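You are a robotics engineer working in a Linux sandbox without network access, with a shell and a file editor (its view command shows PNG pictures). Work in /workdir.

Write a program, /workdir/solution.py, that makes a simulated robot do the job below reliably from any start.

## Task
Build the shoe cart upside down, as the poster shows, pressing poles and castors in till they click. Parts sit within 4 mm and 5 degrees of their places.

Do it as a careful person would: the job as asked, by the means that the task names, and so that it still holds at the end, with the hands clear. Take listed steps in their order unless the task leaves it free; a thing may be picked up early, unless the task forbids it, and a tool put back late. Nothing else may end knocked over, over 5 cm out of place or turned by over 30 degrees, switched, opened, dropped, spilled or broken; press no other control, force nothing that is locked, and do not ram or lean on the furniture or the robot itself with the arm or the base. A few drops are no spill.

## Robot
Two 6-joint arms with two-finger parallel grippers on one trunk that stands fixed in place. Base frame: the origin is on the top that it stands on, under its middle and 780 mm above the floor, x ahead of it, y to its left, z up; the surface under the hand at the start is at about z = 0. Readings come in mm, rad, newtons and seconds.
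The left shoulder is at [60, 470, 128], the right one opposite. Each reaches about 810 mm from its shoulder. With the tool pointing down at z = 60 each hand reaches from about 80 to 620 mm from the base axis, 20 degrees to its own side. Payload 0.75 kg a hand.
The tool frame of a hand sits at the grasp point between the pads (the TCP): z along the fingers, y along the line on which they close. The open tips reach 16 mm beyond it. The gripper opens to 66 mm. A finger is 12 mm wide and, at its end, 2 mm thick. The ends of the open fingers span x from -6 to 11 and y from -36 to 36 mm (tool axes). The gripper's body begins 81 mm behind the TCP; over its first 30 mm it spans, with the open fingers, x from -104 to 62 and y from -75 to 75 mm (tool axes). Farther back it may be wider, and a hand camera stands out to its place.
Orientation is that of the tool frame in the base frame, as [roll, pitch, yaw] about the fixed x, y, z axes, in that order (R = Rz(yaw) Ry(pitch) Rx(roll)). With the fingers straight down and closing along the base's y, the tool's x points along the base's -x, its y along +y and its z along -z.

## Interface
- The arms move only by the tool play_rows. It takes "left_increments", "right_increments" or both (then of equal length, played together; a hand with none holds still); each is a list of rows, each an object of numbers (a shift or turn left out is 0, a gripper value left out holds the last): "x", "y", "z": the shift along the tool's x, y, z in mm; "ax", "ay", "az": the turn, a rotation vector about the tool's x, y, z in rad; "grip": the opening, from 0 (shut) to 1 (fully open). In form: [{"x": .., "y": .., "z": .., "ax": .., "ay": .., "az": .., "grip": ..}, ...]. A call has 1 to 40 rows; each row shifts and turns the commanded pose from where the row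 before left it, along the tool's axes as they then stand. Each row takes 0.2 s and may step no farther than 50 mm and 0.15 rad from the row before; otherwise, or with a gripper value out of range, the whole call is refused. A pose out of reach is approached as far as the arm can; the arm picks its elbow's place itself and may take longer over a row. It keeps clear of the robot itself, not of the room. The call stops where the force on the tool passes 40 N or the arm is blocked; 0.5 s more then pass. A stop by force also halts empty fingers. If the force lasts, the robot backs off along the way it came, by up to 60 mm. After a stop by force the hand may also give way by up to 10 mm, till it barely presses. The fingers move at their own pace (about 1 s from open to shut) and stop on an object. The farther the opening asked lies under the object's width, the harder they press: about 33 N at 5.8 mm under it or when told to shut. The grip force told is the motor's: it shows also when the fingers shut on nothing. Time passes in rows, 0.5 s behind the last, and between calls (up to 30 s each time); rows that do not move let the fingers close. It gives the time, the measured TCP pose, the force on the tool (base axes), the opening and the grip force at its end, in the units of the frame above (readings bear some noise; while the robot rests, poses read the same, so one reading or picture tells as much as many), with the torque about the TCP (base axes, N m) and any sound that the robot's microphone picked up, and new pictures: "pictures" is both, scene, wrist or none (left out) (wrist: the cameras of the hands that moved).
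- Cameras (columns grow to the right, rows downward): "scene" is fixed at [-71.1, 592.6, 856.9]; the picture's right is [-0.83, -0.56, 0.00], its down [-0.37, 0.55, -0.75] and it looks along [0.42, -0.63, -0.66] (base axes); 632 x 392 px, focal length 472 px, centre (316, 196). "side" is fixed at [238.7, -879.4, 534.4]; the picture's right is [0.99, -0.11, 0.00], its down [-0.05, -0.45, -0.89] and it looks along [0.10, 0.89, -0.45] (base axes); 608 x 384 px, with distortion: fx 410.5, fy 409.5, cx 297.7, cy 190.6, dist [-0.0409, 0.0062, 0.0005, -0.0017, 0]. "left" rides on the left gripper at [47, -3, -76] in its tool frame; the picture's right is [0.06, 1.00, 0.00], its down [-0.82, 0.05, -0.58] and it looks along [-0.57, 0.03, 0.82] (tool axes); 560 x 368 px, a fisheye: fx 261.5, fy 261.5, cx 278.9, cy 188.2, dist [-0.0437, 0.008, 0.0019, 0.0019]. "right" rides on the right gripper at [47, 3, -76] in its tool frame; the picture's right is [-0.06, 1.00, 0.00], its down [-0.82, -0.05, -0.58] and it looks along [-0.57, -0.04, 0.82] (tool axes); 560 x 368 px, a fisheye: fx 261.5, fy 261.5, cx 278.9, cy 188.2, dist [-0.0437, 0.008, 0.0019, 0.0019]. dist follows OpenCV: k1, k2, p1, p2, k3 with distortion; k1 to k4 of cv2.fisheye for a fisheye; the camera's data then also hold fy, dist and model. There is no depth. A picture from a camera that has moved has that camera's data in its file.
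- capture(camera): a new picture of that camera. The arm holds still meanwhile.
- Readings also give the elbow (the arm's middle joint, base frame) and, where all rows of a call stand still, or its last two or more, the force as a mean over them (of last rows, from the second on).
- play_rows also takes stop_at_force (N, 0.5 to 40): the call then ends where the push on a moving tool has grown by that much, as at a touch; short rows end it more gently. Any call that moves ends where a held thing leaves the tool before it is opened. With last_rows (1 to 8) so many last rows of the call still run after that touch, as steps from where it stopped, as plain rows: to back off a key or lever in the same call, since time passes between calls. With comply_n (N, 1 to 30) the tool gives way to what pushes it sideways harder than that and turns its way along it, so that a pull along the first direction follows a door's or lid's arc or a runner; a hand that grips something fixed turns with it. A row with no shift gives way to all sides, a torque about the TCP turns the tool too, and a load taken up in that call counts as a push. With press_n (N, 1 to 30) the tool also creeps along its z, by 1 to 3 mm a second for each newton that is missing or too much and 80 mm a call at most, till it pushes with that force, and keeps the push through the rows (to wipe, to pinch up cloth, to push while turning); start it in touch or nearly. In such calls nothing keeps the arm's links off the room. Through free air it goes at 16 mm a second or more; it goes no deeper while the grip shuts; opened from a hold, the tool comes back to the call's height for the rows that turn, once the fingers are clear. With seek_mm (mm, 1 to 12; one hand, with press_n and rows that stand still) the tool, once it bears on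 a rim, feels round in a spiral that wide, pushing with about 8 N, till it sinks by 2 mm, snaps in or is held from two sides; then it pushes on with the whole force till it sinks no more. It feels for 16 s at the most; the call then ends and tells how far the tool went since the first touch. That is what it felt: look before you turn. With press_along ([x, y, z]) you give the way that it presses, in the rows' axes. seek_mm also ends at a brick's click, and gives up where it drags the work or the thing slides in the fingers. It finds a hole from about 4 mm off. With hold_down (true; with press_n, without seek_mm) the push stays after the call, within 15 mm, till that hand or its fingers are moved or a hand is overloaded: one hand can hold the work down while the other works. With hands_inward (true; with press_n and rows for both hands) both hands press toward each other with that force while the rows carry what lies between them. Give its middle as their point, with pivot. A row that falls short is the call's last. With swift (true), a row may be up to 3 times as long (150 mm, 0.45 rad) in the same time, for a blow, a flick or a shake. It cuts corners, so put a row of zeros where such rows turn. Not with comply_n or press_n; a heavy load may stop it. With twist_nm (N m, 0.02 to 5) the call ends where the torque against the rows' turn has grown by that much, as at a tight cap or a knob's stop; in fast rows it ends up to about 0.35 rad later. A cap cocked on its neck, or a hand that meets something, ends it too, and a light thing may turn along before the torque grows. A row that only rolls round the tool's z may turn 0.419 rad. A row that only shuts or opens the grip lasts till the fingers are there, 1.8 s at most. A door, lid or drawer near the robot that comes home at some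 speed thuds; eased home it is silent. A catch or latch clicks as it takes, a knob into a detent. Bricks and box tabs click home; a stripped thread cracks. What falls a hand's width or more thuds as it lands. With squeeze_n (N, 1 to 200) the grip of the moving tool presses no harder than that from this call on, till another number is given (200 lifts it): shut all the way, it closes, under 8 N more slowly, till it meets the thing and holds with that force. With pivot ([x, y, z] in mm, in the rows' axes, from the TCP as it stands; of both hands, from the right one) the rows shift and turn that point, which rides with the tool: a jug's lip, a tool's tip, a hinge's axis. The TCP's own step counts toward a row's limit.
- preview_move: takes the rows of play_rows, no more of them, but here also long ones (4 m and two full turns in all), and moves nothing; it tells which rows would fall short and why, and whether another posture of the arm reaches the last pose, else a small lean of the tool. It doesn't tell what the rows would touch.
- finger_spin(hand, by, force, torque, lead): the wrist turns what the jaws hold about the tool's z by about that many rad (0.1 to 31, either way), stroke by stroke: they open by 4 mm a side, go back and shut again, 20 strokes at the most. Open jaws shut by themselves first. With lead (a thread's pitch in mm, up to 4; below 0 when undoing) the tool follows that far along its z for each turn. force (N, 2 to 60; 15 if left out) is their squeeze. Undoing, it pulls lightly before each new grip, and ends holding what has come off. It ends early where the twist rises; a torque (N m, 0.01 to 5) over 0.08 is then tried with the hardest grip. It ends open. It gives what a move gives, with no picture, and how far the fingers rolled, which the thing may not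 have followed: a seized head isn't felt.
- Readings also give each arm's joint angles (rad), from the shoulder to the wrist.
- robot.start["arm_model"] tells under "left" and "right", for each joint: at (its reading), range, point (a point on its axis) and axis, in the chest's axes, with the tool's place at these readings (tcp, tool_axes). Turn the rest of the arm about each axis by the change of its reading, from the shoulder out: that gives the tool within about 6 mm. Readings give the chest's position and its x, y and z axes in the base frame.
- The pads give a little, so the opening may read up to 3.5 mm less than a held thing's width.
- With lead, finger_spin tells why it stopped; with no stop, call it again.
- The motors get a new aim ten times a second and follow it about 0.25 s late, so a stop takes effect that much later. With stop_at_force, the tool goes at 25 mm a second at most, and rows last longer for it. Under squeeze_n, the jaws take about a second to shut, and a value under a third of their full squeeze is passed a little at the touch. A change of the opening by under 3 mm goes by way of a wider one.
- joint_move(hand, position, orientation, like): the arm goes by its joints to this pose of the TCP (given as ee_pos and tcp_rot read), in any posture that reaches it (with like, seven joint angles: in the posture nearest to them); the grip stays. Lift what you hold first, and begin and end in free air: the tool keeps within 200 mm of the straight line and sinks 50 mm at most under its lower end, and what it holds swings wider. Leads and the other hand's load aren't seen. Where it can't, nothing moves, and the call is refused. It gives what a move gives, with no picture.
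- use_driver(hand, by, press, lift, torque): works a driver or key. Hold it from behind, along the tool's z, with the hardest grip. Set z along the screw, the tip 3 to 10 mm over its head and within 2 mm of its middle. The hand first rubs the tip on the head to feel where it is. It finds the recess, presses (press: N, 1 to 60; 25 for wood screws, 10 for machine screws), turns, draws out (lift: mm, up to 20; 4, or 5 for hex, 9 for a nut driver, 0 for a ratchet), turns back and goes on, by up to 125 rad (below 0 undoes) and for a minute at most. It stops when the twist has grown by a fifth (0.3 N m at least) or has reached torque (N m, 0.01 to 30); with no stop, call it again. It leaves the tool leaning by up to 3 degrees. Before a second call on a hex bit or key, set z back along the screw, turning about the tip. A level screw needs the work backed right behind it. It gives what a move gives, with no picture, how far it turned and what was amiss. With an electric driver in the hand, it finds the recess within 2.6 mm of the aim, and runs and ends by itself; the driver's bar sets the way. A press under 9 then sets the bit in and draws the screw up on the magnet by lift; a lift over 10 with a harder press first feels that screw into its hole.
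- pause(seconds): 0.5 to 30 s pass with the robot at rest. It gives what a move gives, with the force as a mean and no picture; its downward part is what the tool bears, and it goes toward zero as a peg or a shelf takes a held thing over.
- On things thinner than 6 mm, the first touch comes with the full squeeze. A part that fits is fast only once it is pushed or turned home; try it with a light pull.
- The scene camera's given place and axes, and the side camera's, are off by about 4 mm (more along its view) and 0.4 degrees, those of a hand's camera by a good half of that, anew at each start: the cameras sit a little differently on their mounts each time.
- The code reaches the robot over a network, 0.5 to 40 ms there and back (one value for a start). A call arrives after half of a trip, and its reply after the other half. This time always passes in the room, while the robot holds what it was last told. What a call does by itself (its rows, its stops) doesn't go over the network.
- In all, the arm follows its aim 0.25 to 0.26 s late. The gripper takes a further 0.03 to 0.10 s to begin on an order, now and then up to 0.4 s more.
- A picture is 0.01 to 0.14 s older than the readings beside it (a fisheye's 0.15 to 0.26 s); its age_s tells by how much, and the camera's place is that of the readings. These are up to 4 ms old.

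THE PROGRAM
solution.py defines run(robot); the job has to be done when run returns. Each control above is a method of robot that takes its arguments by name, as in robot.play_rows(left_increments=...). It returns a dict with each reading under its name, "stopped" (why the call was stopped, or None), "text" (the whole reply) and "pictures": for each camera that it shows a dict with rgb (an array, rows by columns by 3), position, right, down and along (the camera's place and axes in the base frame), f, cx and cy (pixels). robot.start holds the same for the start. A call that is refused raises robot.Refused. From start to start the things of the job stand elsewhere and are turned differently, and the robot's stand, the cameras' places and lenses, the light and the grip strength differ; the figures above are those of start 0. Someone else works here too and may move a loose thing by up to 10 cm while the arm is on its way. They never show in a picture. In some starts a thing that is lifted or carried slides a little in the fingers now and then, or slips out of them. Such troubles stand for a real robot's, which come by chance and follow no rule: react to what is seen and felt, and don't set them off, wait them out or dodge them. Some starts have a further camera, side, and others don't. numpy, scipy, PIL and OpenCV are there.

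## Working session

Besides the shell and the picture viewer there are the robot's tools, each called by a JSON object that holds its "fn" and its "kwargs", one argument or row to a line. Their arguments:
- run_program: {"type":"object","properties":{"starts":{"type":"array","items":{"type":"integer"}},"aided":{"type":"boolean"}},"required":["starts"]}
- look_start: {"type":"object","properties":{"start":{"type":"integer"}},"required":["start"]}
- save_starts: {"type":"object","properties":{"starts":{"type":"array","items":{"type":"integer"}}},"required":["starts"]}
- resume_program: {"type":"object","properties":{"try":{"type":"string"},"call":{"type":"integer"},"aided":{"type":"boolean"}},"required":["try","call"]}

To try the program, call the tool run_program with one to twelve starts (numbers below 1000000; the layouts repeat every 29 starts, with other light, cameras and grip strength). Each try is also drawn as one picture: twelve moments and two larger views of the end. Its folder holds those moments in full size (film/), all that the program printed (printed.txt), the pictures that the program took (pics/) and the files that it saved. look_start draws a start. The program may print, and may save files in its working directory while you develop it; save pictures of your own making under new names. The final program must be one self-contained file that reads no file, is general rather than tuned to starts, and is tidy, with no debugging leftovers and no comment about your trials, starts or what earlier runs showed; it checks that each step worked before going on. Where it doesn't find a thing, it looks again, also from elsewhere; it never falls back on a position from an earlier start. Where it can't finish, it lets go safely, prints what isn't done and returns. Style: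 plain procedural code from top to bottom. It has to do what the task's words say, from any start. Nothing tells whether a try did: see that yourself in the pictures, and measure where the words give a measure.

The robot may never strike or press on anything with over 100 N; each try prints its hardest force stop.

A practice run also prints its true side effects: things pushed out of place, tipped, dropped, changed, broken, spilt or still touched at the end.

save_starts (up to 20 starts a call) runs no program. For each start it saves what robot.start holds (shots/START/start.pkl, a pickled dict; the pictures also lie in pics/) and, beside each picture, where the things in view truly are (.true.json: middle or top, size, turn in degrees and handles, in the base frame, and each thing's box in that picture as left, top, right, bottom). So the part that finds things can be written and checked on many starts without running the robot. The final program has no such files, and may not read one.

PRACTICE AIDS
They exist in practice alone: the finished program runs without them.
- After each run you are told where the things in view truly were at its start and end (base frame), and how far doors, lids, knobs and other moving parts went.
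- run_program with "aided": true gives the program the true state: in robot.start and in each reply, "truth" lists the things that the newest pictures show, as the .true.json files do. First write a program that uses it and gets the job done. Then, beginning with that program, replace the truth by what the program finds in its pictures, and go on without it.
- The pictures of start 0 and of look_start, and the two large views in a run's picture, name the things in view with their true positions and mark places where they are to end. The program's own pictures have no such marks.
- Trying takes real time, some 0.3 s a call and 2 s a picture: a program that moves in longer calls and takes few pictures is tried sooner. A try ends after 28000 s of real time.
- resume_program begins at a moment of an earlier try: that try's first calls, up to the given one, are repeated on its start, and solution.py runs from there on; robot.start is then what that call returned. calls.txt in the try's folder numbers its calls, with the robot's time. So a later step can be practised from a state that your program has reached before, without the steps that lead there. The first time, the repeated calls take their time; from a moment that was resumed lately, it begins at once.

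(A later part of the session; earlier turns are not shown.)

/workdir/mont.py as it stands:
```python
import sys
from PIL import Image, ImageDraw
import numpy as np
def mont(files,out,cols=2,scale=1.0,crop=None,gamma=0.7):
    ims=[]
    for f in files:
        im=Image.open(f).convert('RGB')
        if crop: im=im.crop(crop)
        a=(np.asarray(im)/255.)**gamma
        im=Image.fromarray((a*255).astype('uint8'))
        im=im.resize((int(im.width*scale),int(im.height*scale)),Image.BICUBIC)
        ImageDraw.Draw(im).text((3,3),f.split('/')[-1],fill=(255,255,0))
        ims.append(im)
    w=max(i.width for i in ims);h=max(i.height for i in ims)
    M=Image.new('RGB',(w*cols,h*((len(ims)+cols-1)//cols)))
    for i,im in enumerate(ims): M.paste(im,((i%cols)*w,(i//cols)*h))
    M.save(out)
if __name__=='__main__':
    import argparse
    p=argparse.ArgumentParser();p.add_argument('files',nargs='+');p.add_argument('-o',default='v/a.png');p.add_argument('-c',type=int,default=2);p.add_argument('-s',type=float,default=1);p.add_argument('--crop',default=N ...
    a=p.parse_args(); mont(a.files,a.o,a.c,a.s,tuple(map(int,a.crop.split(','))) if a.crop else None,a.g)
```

View /workdir/v/a.png

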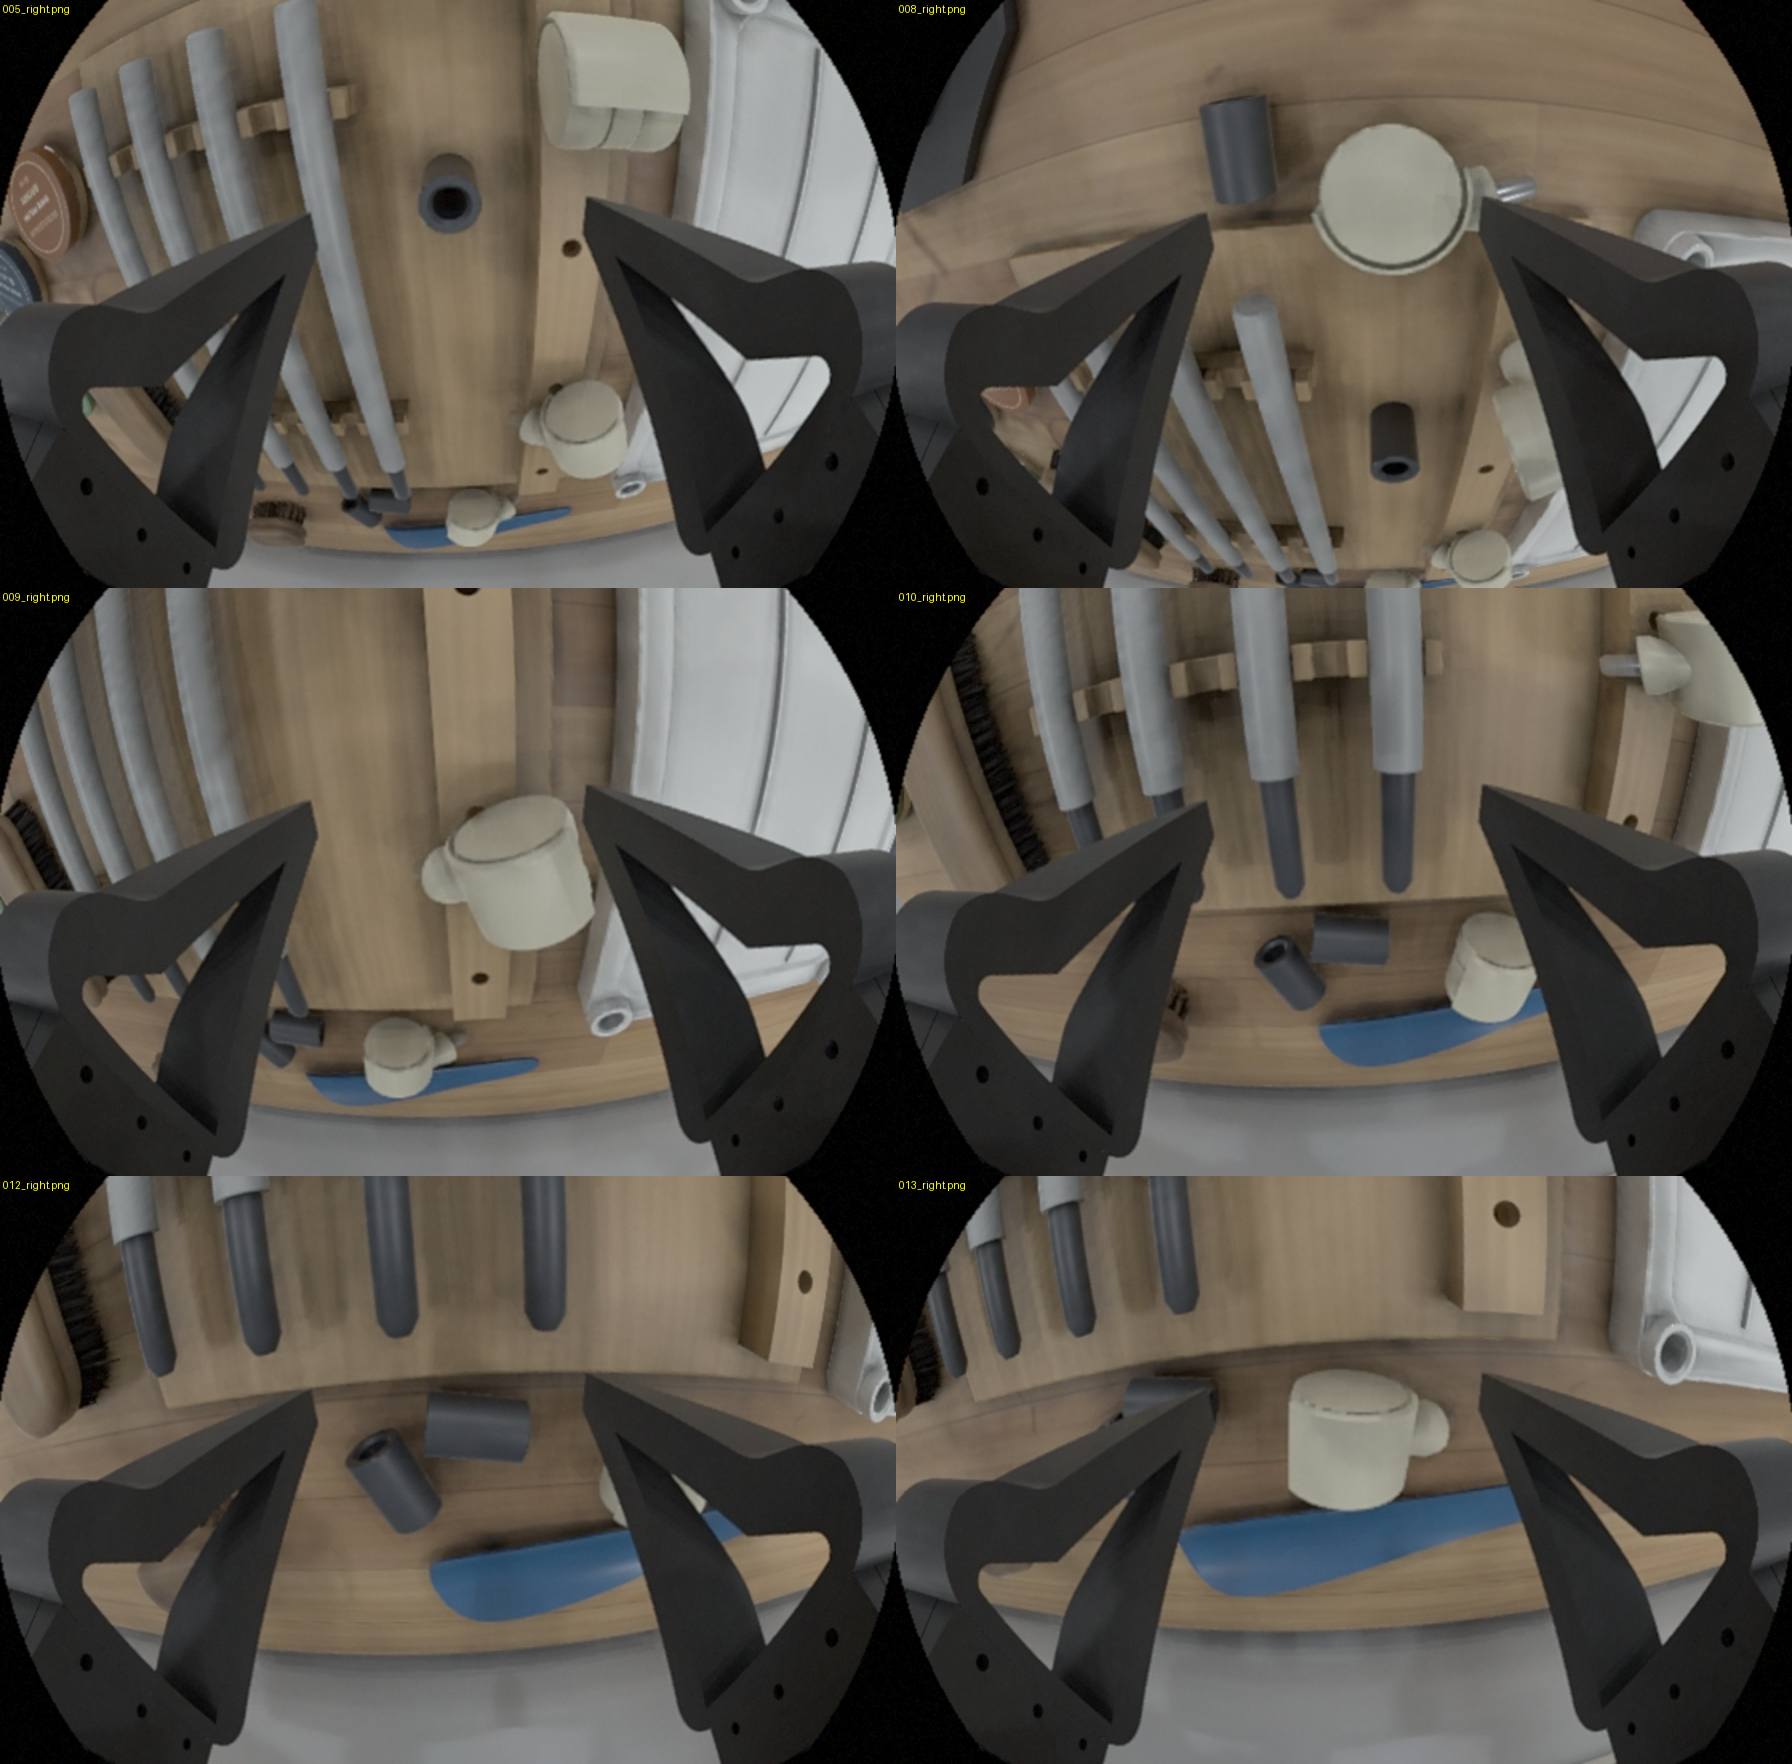

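View /workdir/v/b.png

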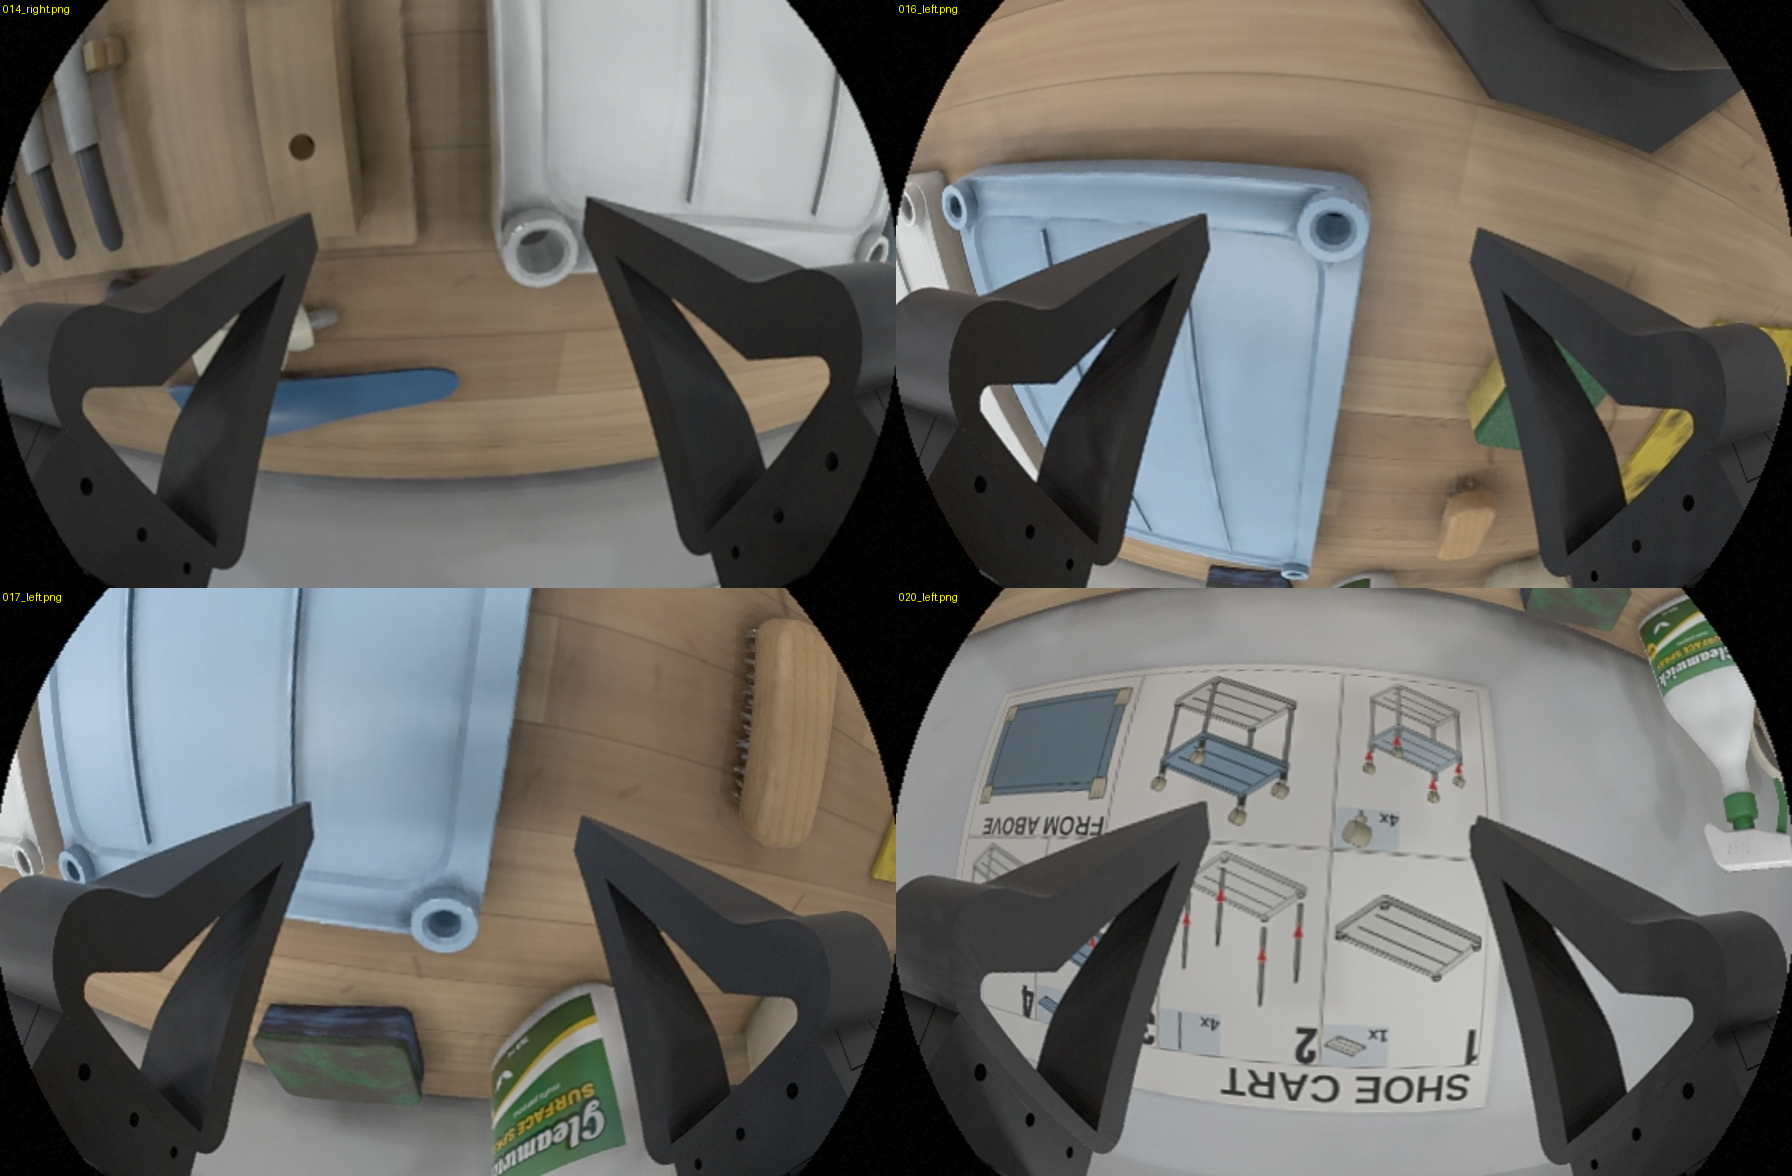

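```bash
cd /workdir
cat > base.py <<'E'
import numpy as np, cv2, pickle, os
from scipy.spatial.transform import Rotation as Rot
norm=np.linalg.norm
def unit(v): 
    v=np.asarray(v,float); return v/np.maximum(norm(v,axis=-1,keepdims=True),1e-12)
def rot(w): return Rot.from_rotvec(w).as_matrix()
def rvec(R): return Rot.from_matrix(R).as_rotvec()
def Rx(a): return rot([a,0,0])
def Ry(a): return rot([0,a,0])
def Rz(a): return rot([0,0,a])
def frame(R=np.eye(3),p=(0,0,0)):
    T=np.eye(4);T[:3,:3]=R;T[:3,3]=p;return T
inv=np.linalg.inv
def apply(T,P): return np.asarray(P,float)@T[:3,:3].T+T[:3,3]
D=np.radians
DOWN=np.diag([-1.,1,-1])
SH={'left':np.array([60,470,128.]),'right':np.array([60,-470,128.])}
SG={'left':-1,'right':1}
L1,L2,L3,BEND=305.94,300.,199.7,0.1974
LO=np.array([-3.054,-1.815,0.035,-3.054,-1.8326,-3.054]);HI=np.array([3.054,1.2217,3.1067,3.054,2.199,3.054])
def fk(h,q,full=False):
    s=SG[h];A=Rz(s*q[0])
    e=SH[h]+A@Ry(q[1]+BEND)@[0,0,L1]
    B=A@Ry(q[1]+q[2]);w=e+B@[0,0,L2]
    C=B@Rz(s*q[3]);R=C@Ry(q[4])@Rz(s*q[5])
    T=frame(R,w+R@[0,0,L3])
    if full: return T,[SH[h],SH[h],e,w,w,w],[s*np.array([0,0,1.]),A[:,1],A[:,1],s*B[:,2],C[:,1],s*R[:,2]]
    return T
def ik(h,T):
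    s=SG[h];w=T[:3,3]-L3*T[:3,2]-SH[h];d=norm(w)
    if d>597 or d<120: return []
    yaw=np.arctan2(w[1],w[0]);el=np.arctan2(np.hypot(w[0],w[1]),w[2])
    a=np.arccos((L1*L1+d*d-L2*L2)/(2*L1*d));b=np.arccos((L2*L2+d*d-L1*L1)/(2*L2*d))
    q1=el-a-BEND;q2=el+b-q1
    M=(Rz(yaw)@Ry(q1+q2)).T@T[:3,:3];out=[]
    for g in (1,-1):
        q=np.array([s*yaw,q1,q2,s*np.arctan2(g*M[1,2],g*M[0,2]),g*np.arccos(np.clip(M[2,2],-1,1)),s*np.arctan2(g*M[2,1],-g*M[2,0])])
        if (q>LO+.03).all() and (q<HI-.03).all(): out.append(q)
    return out
def joints(r,h): return np.delete(np.array(r[h+'_joint angles'],float),2)
def pose(r,h): return frame(Rot.from_euler('xyz',r[h+'_tcp_rot']).as_matrix(),r[h+'_ee_pos'])
def cam_frame(c):
    R=np.array([c['right'],c['down'],c['along']],float).T
    u,_,v=np.linalg.svd(R);return frame(u@v,c['position'])
def project(c,P):
    """camera-frame points to pixels"""
    P=np.asarray(P,float);x,y,z=P[...,0],P[...,1],P[...,2];k=c.get('dist')
    if c.get('model')=='fisheye':
        r=np.hypot(x,y)+1e-9;t=np.arctan2(r,z);t2=t*t
        s=t*(1+t2*(k[0]+t2*(k[1]+t2*(k[2]+t2*k[3]))))/r;u,v=x*s,y*s
    else:
        z=np.maximum(z,1);u,v=x/z,y/z
        if k is not None:
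            r2=u*u+v*v;s=1+r2*(k[0]+r2*(k[1]+r2*k[4]))
            u,v=u*s+2*k[2]*u*v+k[3]*(r2+2*u*u),v*s+k[2]*(r2+2*v*v)+2*k[3]*u*v
    return np.stack([c['cx']+c['f']*u,c['cy']+c.get('fy',c['f'])*v],-1)
def rays(c,uv):
    uv=np.asarray(uv,float);u=(uv[...,0]-c['cx'])/c['f'];v=(uv[...,1]-c['cy'])/c.get('fy',c['f']);k=c.get('dist')
    if c.get('model')=='fisheye':
        d=np.hypot(u,v)+1e-9;t=d.copy()
        for _ in range(8):
            t2=t*t;t=d/(1+t2*(k[0]+t2*(k[1]+t2*(k[2]+t2*k[3]))))
        return np.stack([u/d*np.sin(t),v/d*np.sin(t),np.cos(t)],-1)
    if k is not None:
        u0,v0=u,v
        for _ in range(6):
            r2=u*u+v*v;s=1+r2*(k[0]+r2*(k[1]+r2*k[4]));u,v=u0/s,v0/s
    return unit(np.stack([u,v,np.ones_like(u)],-1))
def rows_along(Ts):
    out=[]
    for A,B in zip(Ts,Ts[1:]):
        d=inv(A)@B;w=rvec(d[:3,:3])
        out.append(dict(zip(('x','y','z','ax','ay','az'),map(float,[*d[:3,3],*w]))))
    return out
def line(A,B,step=45,astep=.14):
    w=rvec(A[:3,:3].T@B[:3,:3]);d=B[:3,3]-A[:3,3]
    n=int(max(1,np.ceil(norm(d)/step),np.ceil(norm(w)/astep)))
    return [frame(A[:3,:3]@rot(w*i/n),A[:3,3]+d*i/n) for i in range(n+1)]
def aim(az,dip,roll=0):
    """tool pointing to azimuth az, dip below the horizon, camera below"""
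    return Rz(az)@Ry(np.pi/2+dip)@Rz(roll)
E
cat > exp.py <<'E'
from base import *
class Bot:
    def __init__(s,robot):
        s.robot=robot;s.r=robot.start;s.cmd={h:pose(s.r,h) for h in SH};s.log=[s.r]
    def rec(s,r):
        s.r=r;s.log.append(r);return r
    def save(s): pickle.dump(s.log,open('log.pkl','wb'))
    def play(s,h,rows,**k):
        for i in range(0,len(rows),40):
            kk=dict(k)
            if i+40<len(rows): kk.pop('pictures',None)
            s.rec(s.robot.play_rows(**{h+'_increments':rows[i:i+40]},**kk))
        return s.r
    def err(s,h,T):
        Q=pose(s.r,h);return np.r_[Q[:3,3]-T[:3,3],np.degrees(rvec(Q[:3,:3]@T[:3,:3].T))]
    def say(s,h,tag=''):
        r=s.r;print(len(s.log)-1,tag,h,np.round(r[h+'_ee_pos'],1),'err',np.round(s.err(h,s.cmd[h]),1),'F',r[h+'_wrist_force'],'gap',r[h+'_finger_gap'],r[h+'_grasp_force'],r['stopped'],r.get('sound',''))
    def go(s,h,T,step=45,**k):
        s.play(h,rows_along(line(s.cmd[h],T,step)),**k);s.cmd[h]=T;return s.r
    def jgo(s,h,T,**k):
        q0=joints(s.r,h);S=ik(h,T)
        if not S: print('no ik');return None
        q=min(S,key=lambda q:norm(q-q0))
        n=1
        while True:
            Ts=[s.cmd[h]]+[fk(h,q0+(q-q0)*i/n) for i in range(1,n+1)]
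            rows=rows_along(Ts)
            if all(norm([r['x'],r['y'],r['z']])<48 and norm([r['ax'],r['ay'],r['az']])<.145 for r in rows):break
            n+=1
        s.play(h,rows,**k);s.cmd[h]=Ts[-1]
        if norm(joints(s.r,h)-q)>.15: print('joints differ',np.round(q,2),np.round(joints(s.r,h),2))
        return s.r
    def grip(s,h,g,**k): return s.play(h,[dict(grip=g)],**k)
    def snap(s,c):
        return s.rec(s.robot.capture(camera=c))
E
cat > solution.py <<'E'
import sys;sys.path.insert(0,'/workdir')
from exp import *
def run(robot):
    b=Bot(robot);rng=np.random.default_rng(1)
    for h in SH:
        print(fk(h,joints(b.r,h))-pose(b.r,h))
    for h in ('right','left'):
        home=b.cmd[h];n=0
        while n<28:
            tgt=np.array([385+rng.uniform(-60,60),(20 if h=='right' else 140)+rng.uniform(-50,80),0])
            p=np.array([rng.uniform(150,520),SG[h]*-1*rng.uniform(-100,350),rng.uniform(170,380)])
            roll=rng.choice([0,np.pi,np.pi/2,-np.pi/2])+rng.normal()*.3
            look=unit(tgt-p)
            R=aim(np.arctan2(look[1],look[0]),np.arcsin(-look[2]),roll)@Ry(D(25))
            T=frame(R,p);S=ik(h,T)
            if not S or R[2,2]>-0.1: continue
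            q0=joints(b.r,h);q=min(S,key=lambda q:norm(q-q0))
            ok=True
            for t in np.linspace(0,1,20):
                F=fk(h,q0+(q-q0)*t)
                P=apply(F,[[0,0,16],[-130,0,-100],[60,0,-80],[0,75,-80],[0,-75,-80]])
                if P[:,2].min()<130 or P[:,0].max()>620 or P[:,0].min()<130: ok=False
            if not ok: continue
            b.jgo(h,T,pictures='wrist');b.say(h);n+=1
            if b.r['stopped']: b.cmd[h]=pose(b.r,h)
        b.jgo(h,home)
    b.save()
E
```

```text
(no output)
```

{"fn": "run_program", "kwargs": {
  "starts": [0,6,9]
}}

```text
start 0: the simulator could not run this start; take another

start 6: the simulator could not run this start; take another

start 9: the simulator could not run this start; take another
```

```bash
cd /workdir; ls -la runs runs/*/ | head -60; tail -n 20 runs/00[4-9]*/printed.txt | cut -c1-300
```

```text
runs:
total 24
drwxr-xr-x 6 agent agent 4096 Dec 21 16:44 .
drwxr-xr-x 8 agent agent 4096 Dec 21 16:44 ..
drwxr-xr-x 4 agent agent 4096 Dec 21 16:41 003_start0
drwxr-xr-x 4 agent agent 4096 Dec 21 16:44 004_start0
drwxr-xr-x 4 agent agent 4096 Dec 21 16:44 004_start6
drwxr-xr-x 4 agent agent 4096 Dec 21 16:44 004_start9

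runs/003_start0/:
total 1440
drwxr-xr-x 4 agent agent    4096 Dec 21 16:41 .
drwxr-xr-x 6 agent agent    4096 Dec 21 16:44 ..
-rw-r--r-- 1 agent agent     343 Jan  1  1970 calls.txt
drwxr-xr-x 2 agent agent    4096 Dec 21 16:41 film
-rw-r--r-- 1 agent agent 1441116 Jan  1  1970 film.png
drwxr-xr-x 2 agent agent    4096 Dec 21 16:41 pics
-rw-r--r-- 1 agent agent    6188 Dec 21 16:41 printed.txt
-rw-r--r-- 1 agent agent    2186 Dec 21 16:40 solution.py

runs/004_start0/:
total 24
drwxr-xr-x 4 agent agent 4096 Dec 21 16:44 .
drwxr-xr-x 6 agent agent 4096 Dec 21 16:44 ..
drwxr-xr-x 2 agent agent 4096 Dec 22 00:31 .link
drwxr-xr-x 2 agent agent 4096 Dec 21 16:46 pics
-rw-r--r-- 1 agent agent 3113 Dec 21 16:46 printed.txt
-rw-r--r-- 1 agent agent 1232 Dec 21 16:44 solution.py

runs/004_start6/:
total 24
drwxr-xr-x 4 agent agent 4096 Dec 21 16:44 .
drwxr-xr-x 6 agent agent 4096 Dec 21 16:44 ..
drwxr-xr-x 2 agent agent 4096 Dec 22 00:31 .link
drwxr-xr-x 2 agent agent 4096 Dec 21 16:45 pics
-rw-r--r-- 1 agent agent 1485 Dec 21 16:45 printed.txt
-rw-r--r-- 1 agent agent 1232 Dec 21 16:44 solution.py

runs/004_start9/:
total 28
drwxr-xr-x 4 agent agent 4096 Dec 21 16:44 .
drwxr-xr-x 6 agent agent 4096 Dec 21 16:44 ..
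drwxr-xr-x 2 agent agent 4096 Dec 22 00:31 .link
drwxr-xr-x 2 agent agent 4096 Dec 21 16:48 pics
-rw-r--r-- 1 agent agent 4366 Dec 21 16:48 printed.txt
-rw-r--r-- 1 agent agent 1232 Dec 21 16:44 solution.py
==> runs/004_start0/printed.txt <==
5  right [ 430.4 -215.5  196.9] err [-2.  -1.4 -0.1 -0.9 -0.2 -0.1] F [-4.2, -2.5, -2.7] gap 66.0 0.0 None 
6  right [ 327.  -161.5  331.2] err [  8.3   2.4 -15.1  -1.8   1.2  -0.3] F [1.2, 0.5, -2.4] gap 66.0 0.0 None 
7  right [263.1 -77.  366.4] err [-1.2  1.  -1.2 -0.6 -0.3 -0.2] F [-1.0, -6.3, -5.7] gap 66.0 0.0 None 
8  right [ 285.5 -185.7  245.1] err [ 2.4  3.  -4.9 -0.9  0.4 -0.4] F [2.8, 3.0, 0.7] gap 66.0 0.0 None 
9  right [380.3 -62.2 328.1] err [-2.9  1.  -1.7 -0.3 -0.2 -0. ] F [-3.7, -2.3, -3.0] gap 66.0 0.0 None 
10  right [ 402.7 -277.7  359.9] err [ 4.2  2.6 -7.2 -0.9  0.6  0.4] F [3.1, 0.3, 1.9] gap 66.0 0.0 None 
11  right [373.2 -20.1 224.3] err [ 1.4 -2.9 -1.2 -0.6 -0.4 -0.4] F [-2.7, -6.9, -2.7] gap 66.0 0.0 None 
12  right [ 393.3 -172.1  163.8] err [  2.6   0.8 -13.3  -1.5   0.8   0.6] F [5.1, 3.2, 0.7] gap 66.0 0.1 None 
13  right [ 385.8 -178.2  161.3] err [  2.1  -0.8 -15.4  -1.2   1.3  -0.1] F [-0.2, -0.6, -1.8] gap 66.0 0.1 None 
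14  right [ 401.9 -211.2  196.9] err [ 3.9  0.6 -7.5 -0.9  0.5 -0.5] F [3.6, 1.8, -0.7] gap 66.0 0.1 None 
15  right [ 353.1 -152.8  272.7] err [-0.5 -2.  -2.1 -0.5  0.1 -0.5] F [-3.5, -1.4, -2.1] gap 66.0 0.1 None 
16  right [ 302.1 -324.9  302.6] err [ 4.4  1.3 -3.7 -1.1 -0.   0.3] F [1.6, 1.2, 0.3] gap 66.0 0.0 None 
17  right [ 203.6 -342.9  169. ] err [ 2.6 -0.2 -1.6 -0.5 -0.4  0.4] F [3.9, 0.4, -1.4] gap 66.0 0.1 None 
18  right [ 255.7 -270.4  317.7] err [ 0.9  0.6 -8.9 -1.1  0.8  0. ] F [1.0, -1.1, -2.4] gap 66.0 0.1 None 
19  right [261.1  17.  266. ] err [-1.3 -4.5 -5.9 -0.6 -0.2 -0.3] F [-1.2, -5.4, -2.1] gap 66.0 0.0 None 
20  right [211.7 -93.  250.7] err [  2.3   5.9 -11.6  -1.5  -0.1  -0.8] F [1.6, 4.3, 1.4] gap 66.0 0.0 None 
21  right [ 282.4 -140.8  249.8] err [  1.7   3.7 -10.   -1.4   0.1   0.6] F [2.7, 3.9, 0.8] gap 66.0 0.0 None 
22  right [ 296.3 -175.5  217.3] err [ 3.5  0.8 -5.2 -1.  -0.6 -0.1] F [1.2, 2.1, -0.1] gap 66.0 0.1 None 
joints differ [-0.18 -0.21  2.11  1.02  1.8  -0.06] [ 0.71 -0.31  2.13  2.04 -0.02  1.64]
23  right [ 403.7 -180.9  303.2] err [111.6 163.4  47.9  38.2  93.1 -81.3] F [-4.3, -2.7, 0.6] gap 66.0 0.1 None 

==> runs/004_start6/printed.txt <==
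[[ 2.60289842e-06 -2.38293683e-04 -4.10490302e-04  5.56313118e-02]
 [-2.41088911e-04 -1.48754605e-07  2.88152027e-04  1.77822692e-01]
 [ 4.10499449e-04  2.89271882e-04  3.46036026e-06  2.35481222e-01]
 [ 0.00000000e+00  0.00000000e+00  0.00000000e+00  0.00000000e+00]]
[[ 2.09873957e-06 -1.22368816e-03 -8.49127783e-04  1.47436139e-01]
 [-1.21971729e-03  1.49186300e-06  2.77444741e-04  1.73713693e-01]
 [ 8.55782610e-04  2.80431186e-04  5.48733504e-07  1.63463567e-01]
 [ 0.00000000e+00  0.00000000e+00  0.00000000e+00  0.00000000e+00]]
1  right [ 332.4 -341.9  368.6] err [ 2.9 -0.6 -3.3 -0.   1.  -0.1] F [2.4, 2.2, 3.5] gap 66.0 0.0 None 
2  right [ 384.5 -265.6  371.6] err [-2.1 -3.3 -0.8 -0.2  0.4 -0.5] F [-2.5, -1.5, -2.5] gap 66.0 0.1 None 
3  right [395.4 -11.4 331.6] err [ 1.1 -0.9  0.2 -0.1  0.3  0.2] F [-3.3, -6.1, -3.5] gap 66.0 0.0 None 
4  right [215.1 -66.9 227.5] err [ 4.2  1.9 -9.  -1.8  0.1  0.2] F [1.8, 4.6, 2.1] gap 66.0 0.1 None 
5  right [ 431.9 -212.2  197.5] err [-0.5  1.9  0.5 -0.4 -0.  -0.2] F [-4.5, -2.1, -1.3] gap 66.0 0.1 None 
6  right [ 324.6 -159.9  333.9] err [  5.9   4.  -12.4  -1.1   1.   -0. ] F [0.6, -0.1, -1.8] gap 66.0 0.0 None 
7  right [261.3 -78.3 366.7] err [-3.  -0.3 -0.9 -0.1  0.   0.1] F [-0.8, -5.7, -4.1] gap 66.0 0.1 None 
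joints differ [ 0.77 -0.56  2.52 -1.09 -0.27 -2.13] [ 0.84 -0.42  2.28 -1.18  0.01 -1.83]
8  right [ 336.3 -167.1  282.2] err [ 53.2  21.6  32.2   2.3   7.  -13. ] F [2.4, 3.3, 0.9] gap 66.0 0.0 None 

==> runs/004_start9/printed.txt <==
17  right [ 202.3 -343.1  171.2] err [ 1.3 -0.4  0.6 -0.2 -0.4  0.7] F [2.9, 0.3, -0.6] gap 66.0 0.1 None 
18  right [ 254.4 -270.2  318.3] err [-0.4  0.8 -8.3 -1.   0.6  0.5] F [1.2, -0.3, -0.8] gap 66.0 0.0 None 
19  right [260.3  20.7 269.1] err [-2.1 -0.8 -2.8 -0.4  0.  -0.2] F [-3.3, -6.3, -4.0] gap 66.0 0.0 None 
20  right [209.4 -93.4 253.3] err [-0.   5.5 -9.  -1.1  0.  -0.5] F [1.7, 4.8, 2.1] gap 66.0 0.1 None 
21  right [ 280.1 -141.2  254. ] err [-0.6  3.3 -5.8 -1.3  0.4  0.8] F [2.5, 3.0, 1.9] gap 66.0 0.1 None 
22  right [ 293.  -173.9  223.4] err [ 0.2  2.4  0.9 -0.4 -0.9  0.2] F [1.8, 2.1, 0.1] gap 66.0 0.1 None 
23  right [ 290.4 -343.3  256.5] err [-1.7  1.   1.2  0.  -0.2 -0.4] F [-1.9, 0.7, -1.4] gap 66.0 0.0 None 
24  right [ 255.3 -327.6  371.2] err [-0.7 -1.4 -0.8 -0.1  0.1  0.5] F [1.5, -1.1, 1.7] gap 66.0 0.1 None 
25  right [228.2 -47.5 282.3] err [-2.  -2.6 -1.5 -0.3 -0.1 -0.4] F [-2.3, -5.0, -2.9] gap 66.0 0.1 None 
26  right [338.5 -17.5 255.6] err [-1.5 -0.2  3.4  0.2 -0.2 -0.6] F [0.6, 1.3, 2.5] gap 66.0 0.0 None 
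27  right [ 416.  -146.7  246.4] err [  1.1   3.7 -12.5  -1.5   0.7   0.6] F [4.5, 3.7, 2.1] gap 66.0 0.0 None 
28  right [ 251.5 -219.3  369. ] err [ 3.8  2.1 -3.5 -0.6 -0.2  0.2] F [3.1, 2.6, 3.5] gap 66.0 0.1 None 
30  left [285.3 296.9 210.5] err [ 1.  -0.3 -3.1  0.9  0.7  0.5] F [4.3, -2.7, 2.5] gap 66.1 0.1 None 
31  left [476.2 229.4 254.2] err [-2.3 -0.6 -1.5  0.6 -0.2 -0.3] F [-5.9, 1.2, -3.0] gap 66.1 0.1 None 
32  left [386.9  61.2 212.7] err [ 1.7  0.9 -2.3  0.6 -0.5  0. ] F [-3.6, 6.1, -0.9] gap 66.1 0.1 None 
33  left [236.5 219.6 264.5] err [ 0.4 -6.9 -7.1  0.8  0.1 -0. ] F [2.9, -4.1, 1.9] gap 66.1 0.1 None 
34  left [388.   66.9 285.8] err [-2.4  1.1 -2.3  1.1 -0.1 -0.6] F [-5.0, 5.8, -4.2] gap 66.1 0.0 None 
35  left [365.6 263.4 210. ] err [ 0.8 -3.  -5.7  0.9  0.9  0.5] F [4.1, -2.6, 2.3] gap 66.1 0.0 None 
36  left [348.7 257.3 348.3] err [ 4.6 -2.3 -8.8  0.3  1.7  0.2] F [0.3, -0.5, -2.0] gap 66.1 0.1 None 
38  left [191.   96.9 337.1] err [-0.   0.6 -2.4  0.6 -1.  -0. ] F [-1.2, 5.0, -4.0] gap 66.1 0.0 None 
```

```bash
cd /workdir; ps aux --sort=-%cpu | head -5 | cut -c1-200
python3 - <<'E'
s=open('/workdir/exp.py').read()
s=s.replace("class Bot:","""import faulthandler,sys
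def watchdog(t): faulthandler.dump_traceback_later(t,exit=True,file=open('watchdog.txt','w'))
class Bot:""")
s=s.replace("def __init__(s,robot):","def __init__(s,robot,limit=600):\n        watchdog(limit)")
a=s.index("        n=1\n");b=s.index("        if norm(joints(s.r,h)-q)>.15")
s=s[:a]+"""        s.rec(s.robot.joint_move(hand=h,position=T[:3,3].tolist(),orientation=Rot.from_matrix(T[:3,:3]).as_euler('xyz').tolist(),like=np.insert(q,2,0).tolist()));s.cmd[h]=T
"""+s[b:]
open('/workdir/exp.py','w').write(s)
E
ls runs/004_start9/pics | wc -l; P=runs/004_start9/pics; python3 mont.py $(ls $P/*_right.png | sed -n 2,13p) -c 4 -s 0.7; cat $P/005_right.json
```

```text
USER       PID %CPU %MEM    VSZ   RSS TTY      STAT START   TIME COMMAND
root         1  0.1  0.3  67184 12720 ?        S<Ll Dec21   0:53 /process_api --firecracker-init --addr 0.0.0.0:2024 --max-ws-buffer-size 32768 --block-local-connections --log-vsock-port 5002 --contro
root      1394  0.0  0.0      0     0 ?        I    00:31   0:00 [kdamond.0]
root       922  0.0  0.0      0     0 ?        I    Dec21   0:01 [kworker/0:2-virtio_vsock]
80
{"position": [169.2, -110.1, 288.2], "right": [-0.6505, 0.7556, 0.0773], "down": [0.5544, 0.4027, 0.7283], "along": [0.5191, 0.5166, -0.6809], "f": 261.5, "cx": 278.9, "cy": 188.2, "fy": 261.5, "dist": [-0.0437, 0.008, 0.0019, 0.0019], "model": "fisheye", "age_s": 0.205}
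```

View /workdir/v/a.png

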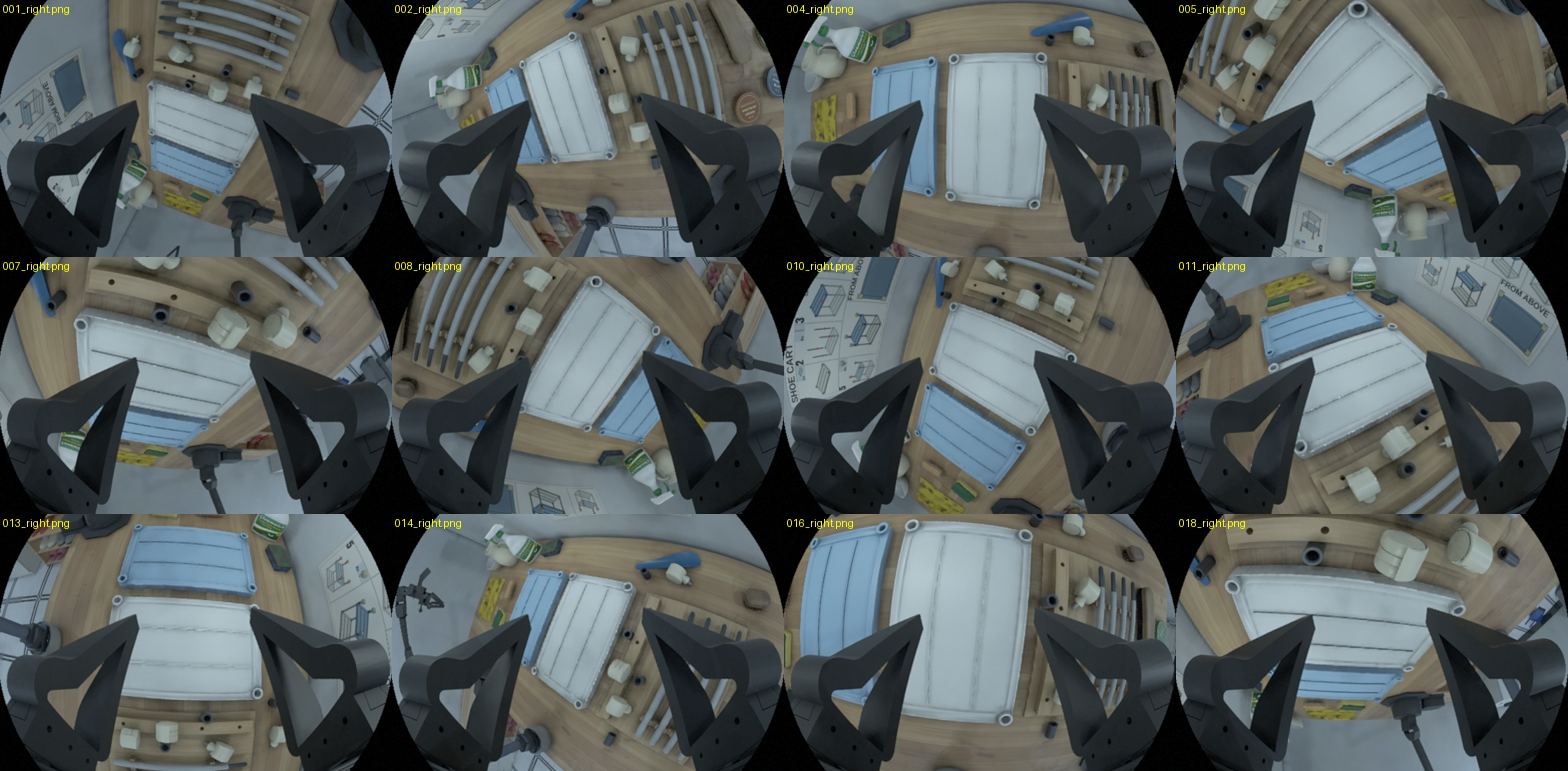

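```bash
cd /workdir; cat > solution.py <<'E'
import sys;sys.path.insert(0,'/workdir')
from exp import *
def run(robot):
    b=Bot(robot,400)
    def look(h,tgt,az,dip,dist,roll=0):
        R=aim(D(az),D(dip),D(roll));T=frame(R,np.array(tgt)-R@[12,0,dist])
        if not ik(h,T): print('no ik',tgt,az,dip);return
        up=frame(R,T[:3,3]+[0,0,90])
        if not ik(h,up): print('no ik up');return
        try:
            b.jgo(h,up);b.go(h,T,pictures='wrist');b.say(h,str((tgt,az,dip)))
            b.go(h,up)
        except robot.Refused as e: print('refused',e)
    A=[269,-173,52]
    look('right',A,90,35,60)
    look('right',A,45,35,60)
    look('right',A,0,35,60)
    look('right',A,0,75,60)
    look('right',A,140,50,60)
    look('right',A,180,75,60)
    B=[192,-212,22]
    look('right',B,0,85,55)
    look('right',B,20,50,55)
    look('right',B,-60,60,55)
    look('right',B,120,60,55)
    look('right',[177,-271,11],0,55,40)
    look('right',[177,-271,11],180,70,40)
    look('right',[315,-223,42],0,80,45)
    look('right',[220,-95,30],10,45,40)
    look('right',[220,-95,30],10,85,40)
    b.jgo('right',frame(DOWN,[300,-440,320]))
    look('left',[220,370,30],-45,40,45)
    look('left',[220,370,30],0,88,35)
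    look('left',[385,385,20],-70,35,45)
    look('left',[385,385,20],-90,88,35)
    look('left',[205,270,20],0,80,45)
    b.save()
E
```

```text
(no output)
```

{"fn": "run_program", "kwargs": {
  "starts": [0]
}}

```text
start 0: the program ran to its end; ended at 86 s after 58 calls; force stops 0; side effects: none; picture: runs/005_start0/film.png
truly, at the start (base frame, mm): white cart shelf middle [385.0, 5.0, 17.0], turned 0.0 degrees; blue cart shelf middle [385.0, 270.0, 17.0], turned 0.0 degrees; castor sleeve middle [315.0, -223.0, 25.0], turned 162.0 degrees; castor sleeve middle [177.0, -271.0, 11.0], turned 90.0 degrees; castor sleeve middle [597.0, -322.0, 11.0], turned 113.0 degrees; castor sleeve middle [576.0, -291.0, 11.0], turned 171.0 degrees; cart pole middle [385.0, -273.0, 28.0], turned -90.0 degrees; castor middle [269.0, -173.0, 35.0], turned -90.0 degrees; cart pole middle [385.0, -313.0, 28.0], turned -90.0 degrees; castor middle [189.0, -200.0, 21.0], turned 178.0 degrees; cart pole middle [385.0, -353.0, 28.0], turned -90.0 degrees; castor middle [591.0, -206.0, 8.0], turned 172.0 degrees; cart pole middle [385.0, -393.0, 28.0], turned -90.0 degrees; castor middle [442.0, -174.0, 33.0], turned 19.0 degrees; lid of the brown polish middle [280.0, -480.0, 16.0], turned -80.0 degrees; sponge middle [290.0, 500.0, 16.0]
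truly, at the end (base frame, mm): white cart shelf middle [385.0, 5.0, 17.0], turned 0.0 degrees; blue cart shelf middle [385.0, 270.0, 17.0], turned 0.0 degrees; castor sleeve middle [315.0, -223.0, 25.0], turned 162.0 degrees; castor sleeve middle [177.0, -271.0, 11.0], turned 90.0 degrees; castor sleeve middle [597.0, -322.0, 11.0], turned 113.0 degrees; castor sleeve middle [576.0, -291.0, 11.0], turned 171.0 degrees; cart pole middle [385.0, -273.0, 28.0], turned -90.0 degrees; castor middle [269.0, -173.0, 35.0], turned -90.0 degrees; cart pole middle [385.0, -313.0, 28.0], turned -90.0 degrees; castor middle [187.0, -200.0, 21.0], turned -180.0 degrees; cart pole middle [385.0, -353.0, 28.0], turned -90.0 degrees; castor middle [591.0, -206.0, 8.0], turned 172.0 degrees; cart pole middle [385.0, -393.0, 28.0], turned -90.0 degrees; castor middle [442.0, -174.0, 33.0], turned 19.0 degrees; sponge middle [290.0, 500.0, 16.0]; lid of the brown polish middle [280.0, -480.0, 16.0], turned -80.0 degrees
truly, parts that move: first cart wheel pair turns from 0 (shut) to 360 (open) degrees: -0 at the start, -0 to -0 on the way, -0 at the end; second cart wheel pair turns from 0 (shut) to 360 (open) degrees: 0.8 at the start, -9.3 to 0.8 on the way, -9.3 at the end
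2 ([269, -173, 52], 90, 35) right [ 269.7 -215.6   98.8] err [ 0.7 -0.3  2.6 -0.1 -0.4  0.6] F [0.3, 0.2, 1.4] gap 66.0 0.1 None 
5 ([269, -173, 52], 45, 35) right [ 239.6 -204.4   96.6] err [ 0.5 -1.5  0.4  0.3  0.2 -0.3] F [1.8, 0.5, 2.4] gap 66.0 0.0 None 
8 ([269, -173, 52], 0, 35) right [ 226.3 -174.5   97.2] err [-0.4 -1.5  1.   0.2  0.5 -0.3] F [0.0, 0.6, 2.1] gap 66.0 0.0 None 
11 ([269, -173, 52], 0, 75) right [ 263.2 -174.3  116. ] err [-1.9 -1.3  2.9  0.1  0.2  0.2] F [-0.2, 0.2, 1.6] gap 66.0 0.2 None 
14 ([269, -173, 52], 140, 50) right [ 290.5 -193.4  105.9] err [-1.  -1.5  0.2 -0.4 -0.   0.4] F [0.8, -1.3, 1.8] gap 66.0 0.0 None 
17 ([269, -173, 52], 180, 75) right [ 272.9 -173.4  113.5] err [-0.  -0.4  0.4 -0.2  0.1 -0.1] F [-0.4, 0.0, 0.7] gap 66.0 0.1 None 
20 ([192, -212, 22], 0, 85) right [ 198.9 -211.    80.7] err [-0.3  1.   2.9 -0.   0.2  0.2] F [-0.2, 0.4, 1.5] gap 66.0 0.1 None 
23 ([192, -212, 22], 20, 50) right [ 165.9 -221.9   72.8] err [-1.5 -1.   1.   0.1  0.4 -0.2] F [-0.9, 0.1, 2.1] gap 66.0 0.0 None 
26 ([192, -212, 22], -60, 60) right [ 184.  -194.1   78.4] err [ 0.6  3.1  2.8 -0.1  0.1  0.3] F [-0.7, -0.1, 1.0] gap 66.0 0.0 None 
29 ([192, -212, 22], 120, 60) right [ 199.9 -226.4   77.1] err [-0.7  0.4  1.5 -0.1 -0.3  0.1] F [0.4, 0.2, 2.5] gap 66.0 0.1 None 
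32 ([177, -271, 11], 0, 55) right [ 161.8 -271.8   51.7] err [-2.1 -0.8  1.1  0.3  0.1 -0.2] F [-0.1, 0.2, 1.7] gap 66.0 0.0 None 
35 ([177, -271, 11], 180, 70) right [ 178.5 -270.6   55.6] err [-0.9  0.4  2.9  0.3 -0.3  0.3] F [-0.4, -1.8, 10.2] gap 65.5 0.0 None 
38 ([315, -223, 42], 0, 80) right [ 317.5 -224.    90.7] err [-1.5 -1.   2.3  0.   0.1  0.2] F [0.1, 0.7, 1.8] gap 66.0 0.0 None 
41 ([220, -95, 30], 10, 45) right [199.6 -99.7  67.8] err [-0.9 -1.3  1.   0.   0.1 -0.4] F [-0.3, 0.9, 1.1] gap 66.0 0.0 None 
44 ([220, -95, 30], 10, 85) right [225.5 -94.8  72.3] err [-2.8 -1.3  1.4 -0.3  0.4  0.2] F [-0.3, 0.4, 1.1] gap 66.0 0.0 None 
no ik [220, 370, 30] -45 40
48 ([220, 370, 30], 0, 88) left [231.2 369.7  70.5] err [ 0.4 -0.3  5.1  0.  -0.   0. ] F [0.4, -0.3, 1.8] gap 66.0 0.0 None 
51 ([385, 385, 20], -70, 35) left [375.8 413.3  59.2] err [ 1.1  0.1  3.6  0.4 -0.  -0.4] F [0.8, 0.3, 1.9] gap 66.0 0.0 None 
54 ([385, 385, 20], -90, 88) left [385.2 375.6  56.4] err [0.2 1.4 1.  0.3 0.1 0.2] F [0.5, 0.4, 1.3] gap 66.0 0.2 None 
57 ([205, 270, 20], 0, 80) left [209.4 269.3  68.6] err [ 0.4 -0.7  2.2 -0.1  0.3 -0.1] F [0.8, -0.5, 2.4] gap 66.0 0.0 None
```

```bash
cd /workdir; P=runs/005_start0/pics; F=($(ls $P/*.png | grep -v 000_)); python3 mont.py ${F[@]:0:12} -c 4 -s 2 --crop 170,10,390,220; python3 mont.py ${F[@]:12:8} -c 4 -s 2 --crop 170,10,390,220 -o v/b.png
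```

```text
(no output)
```

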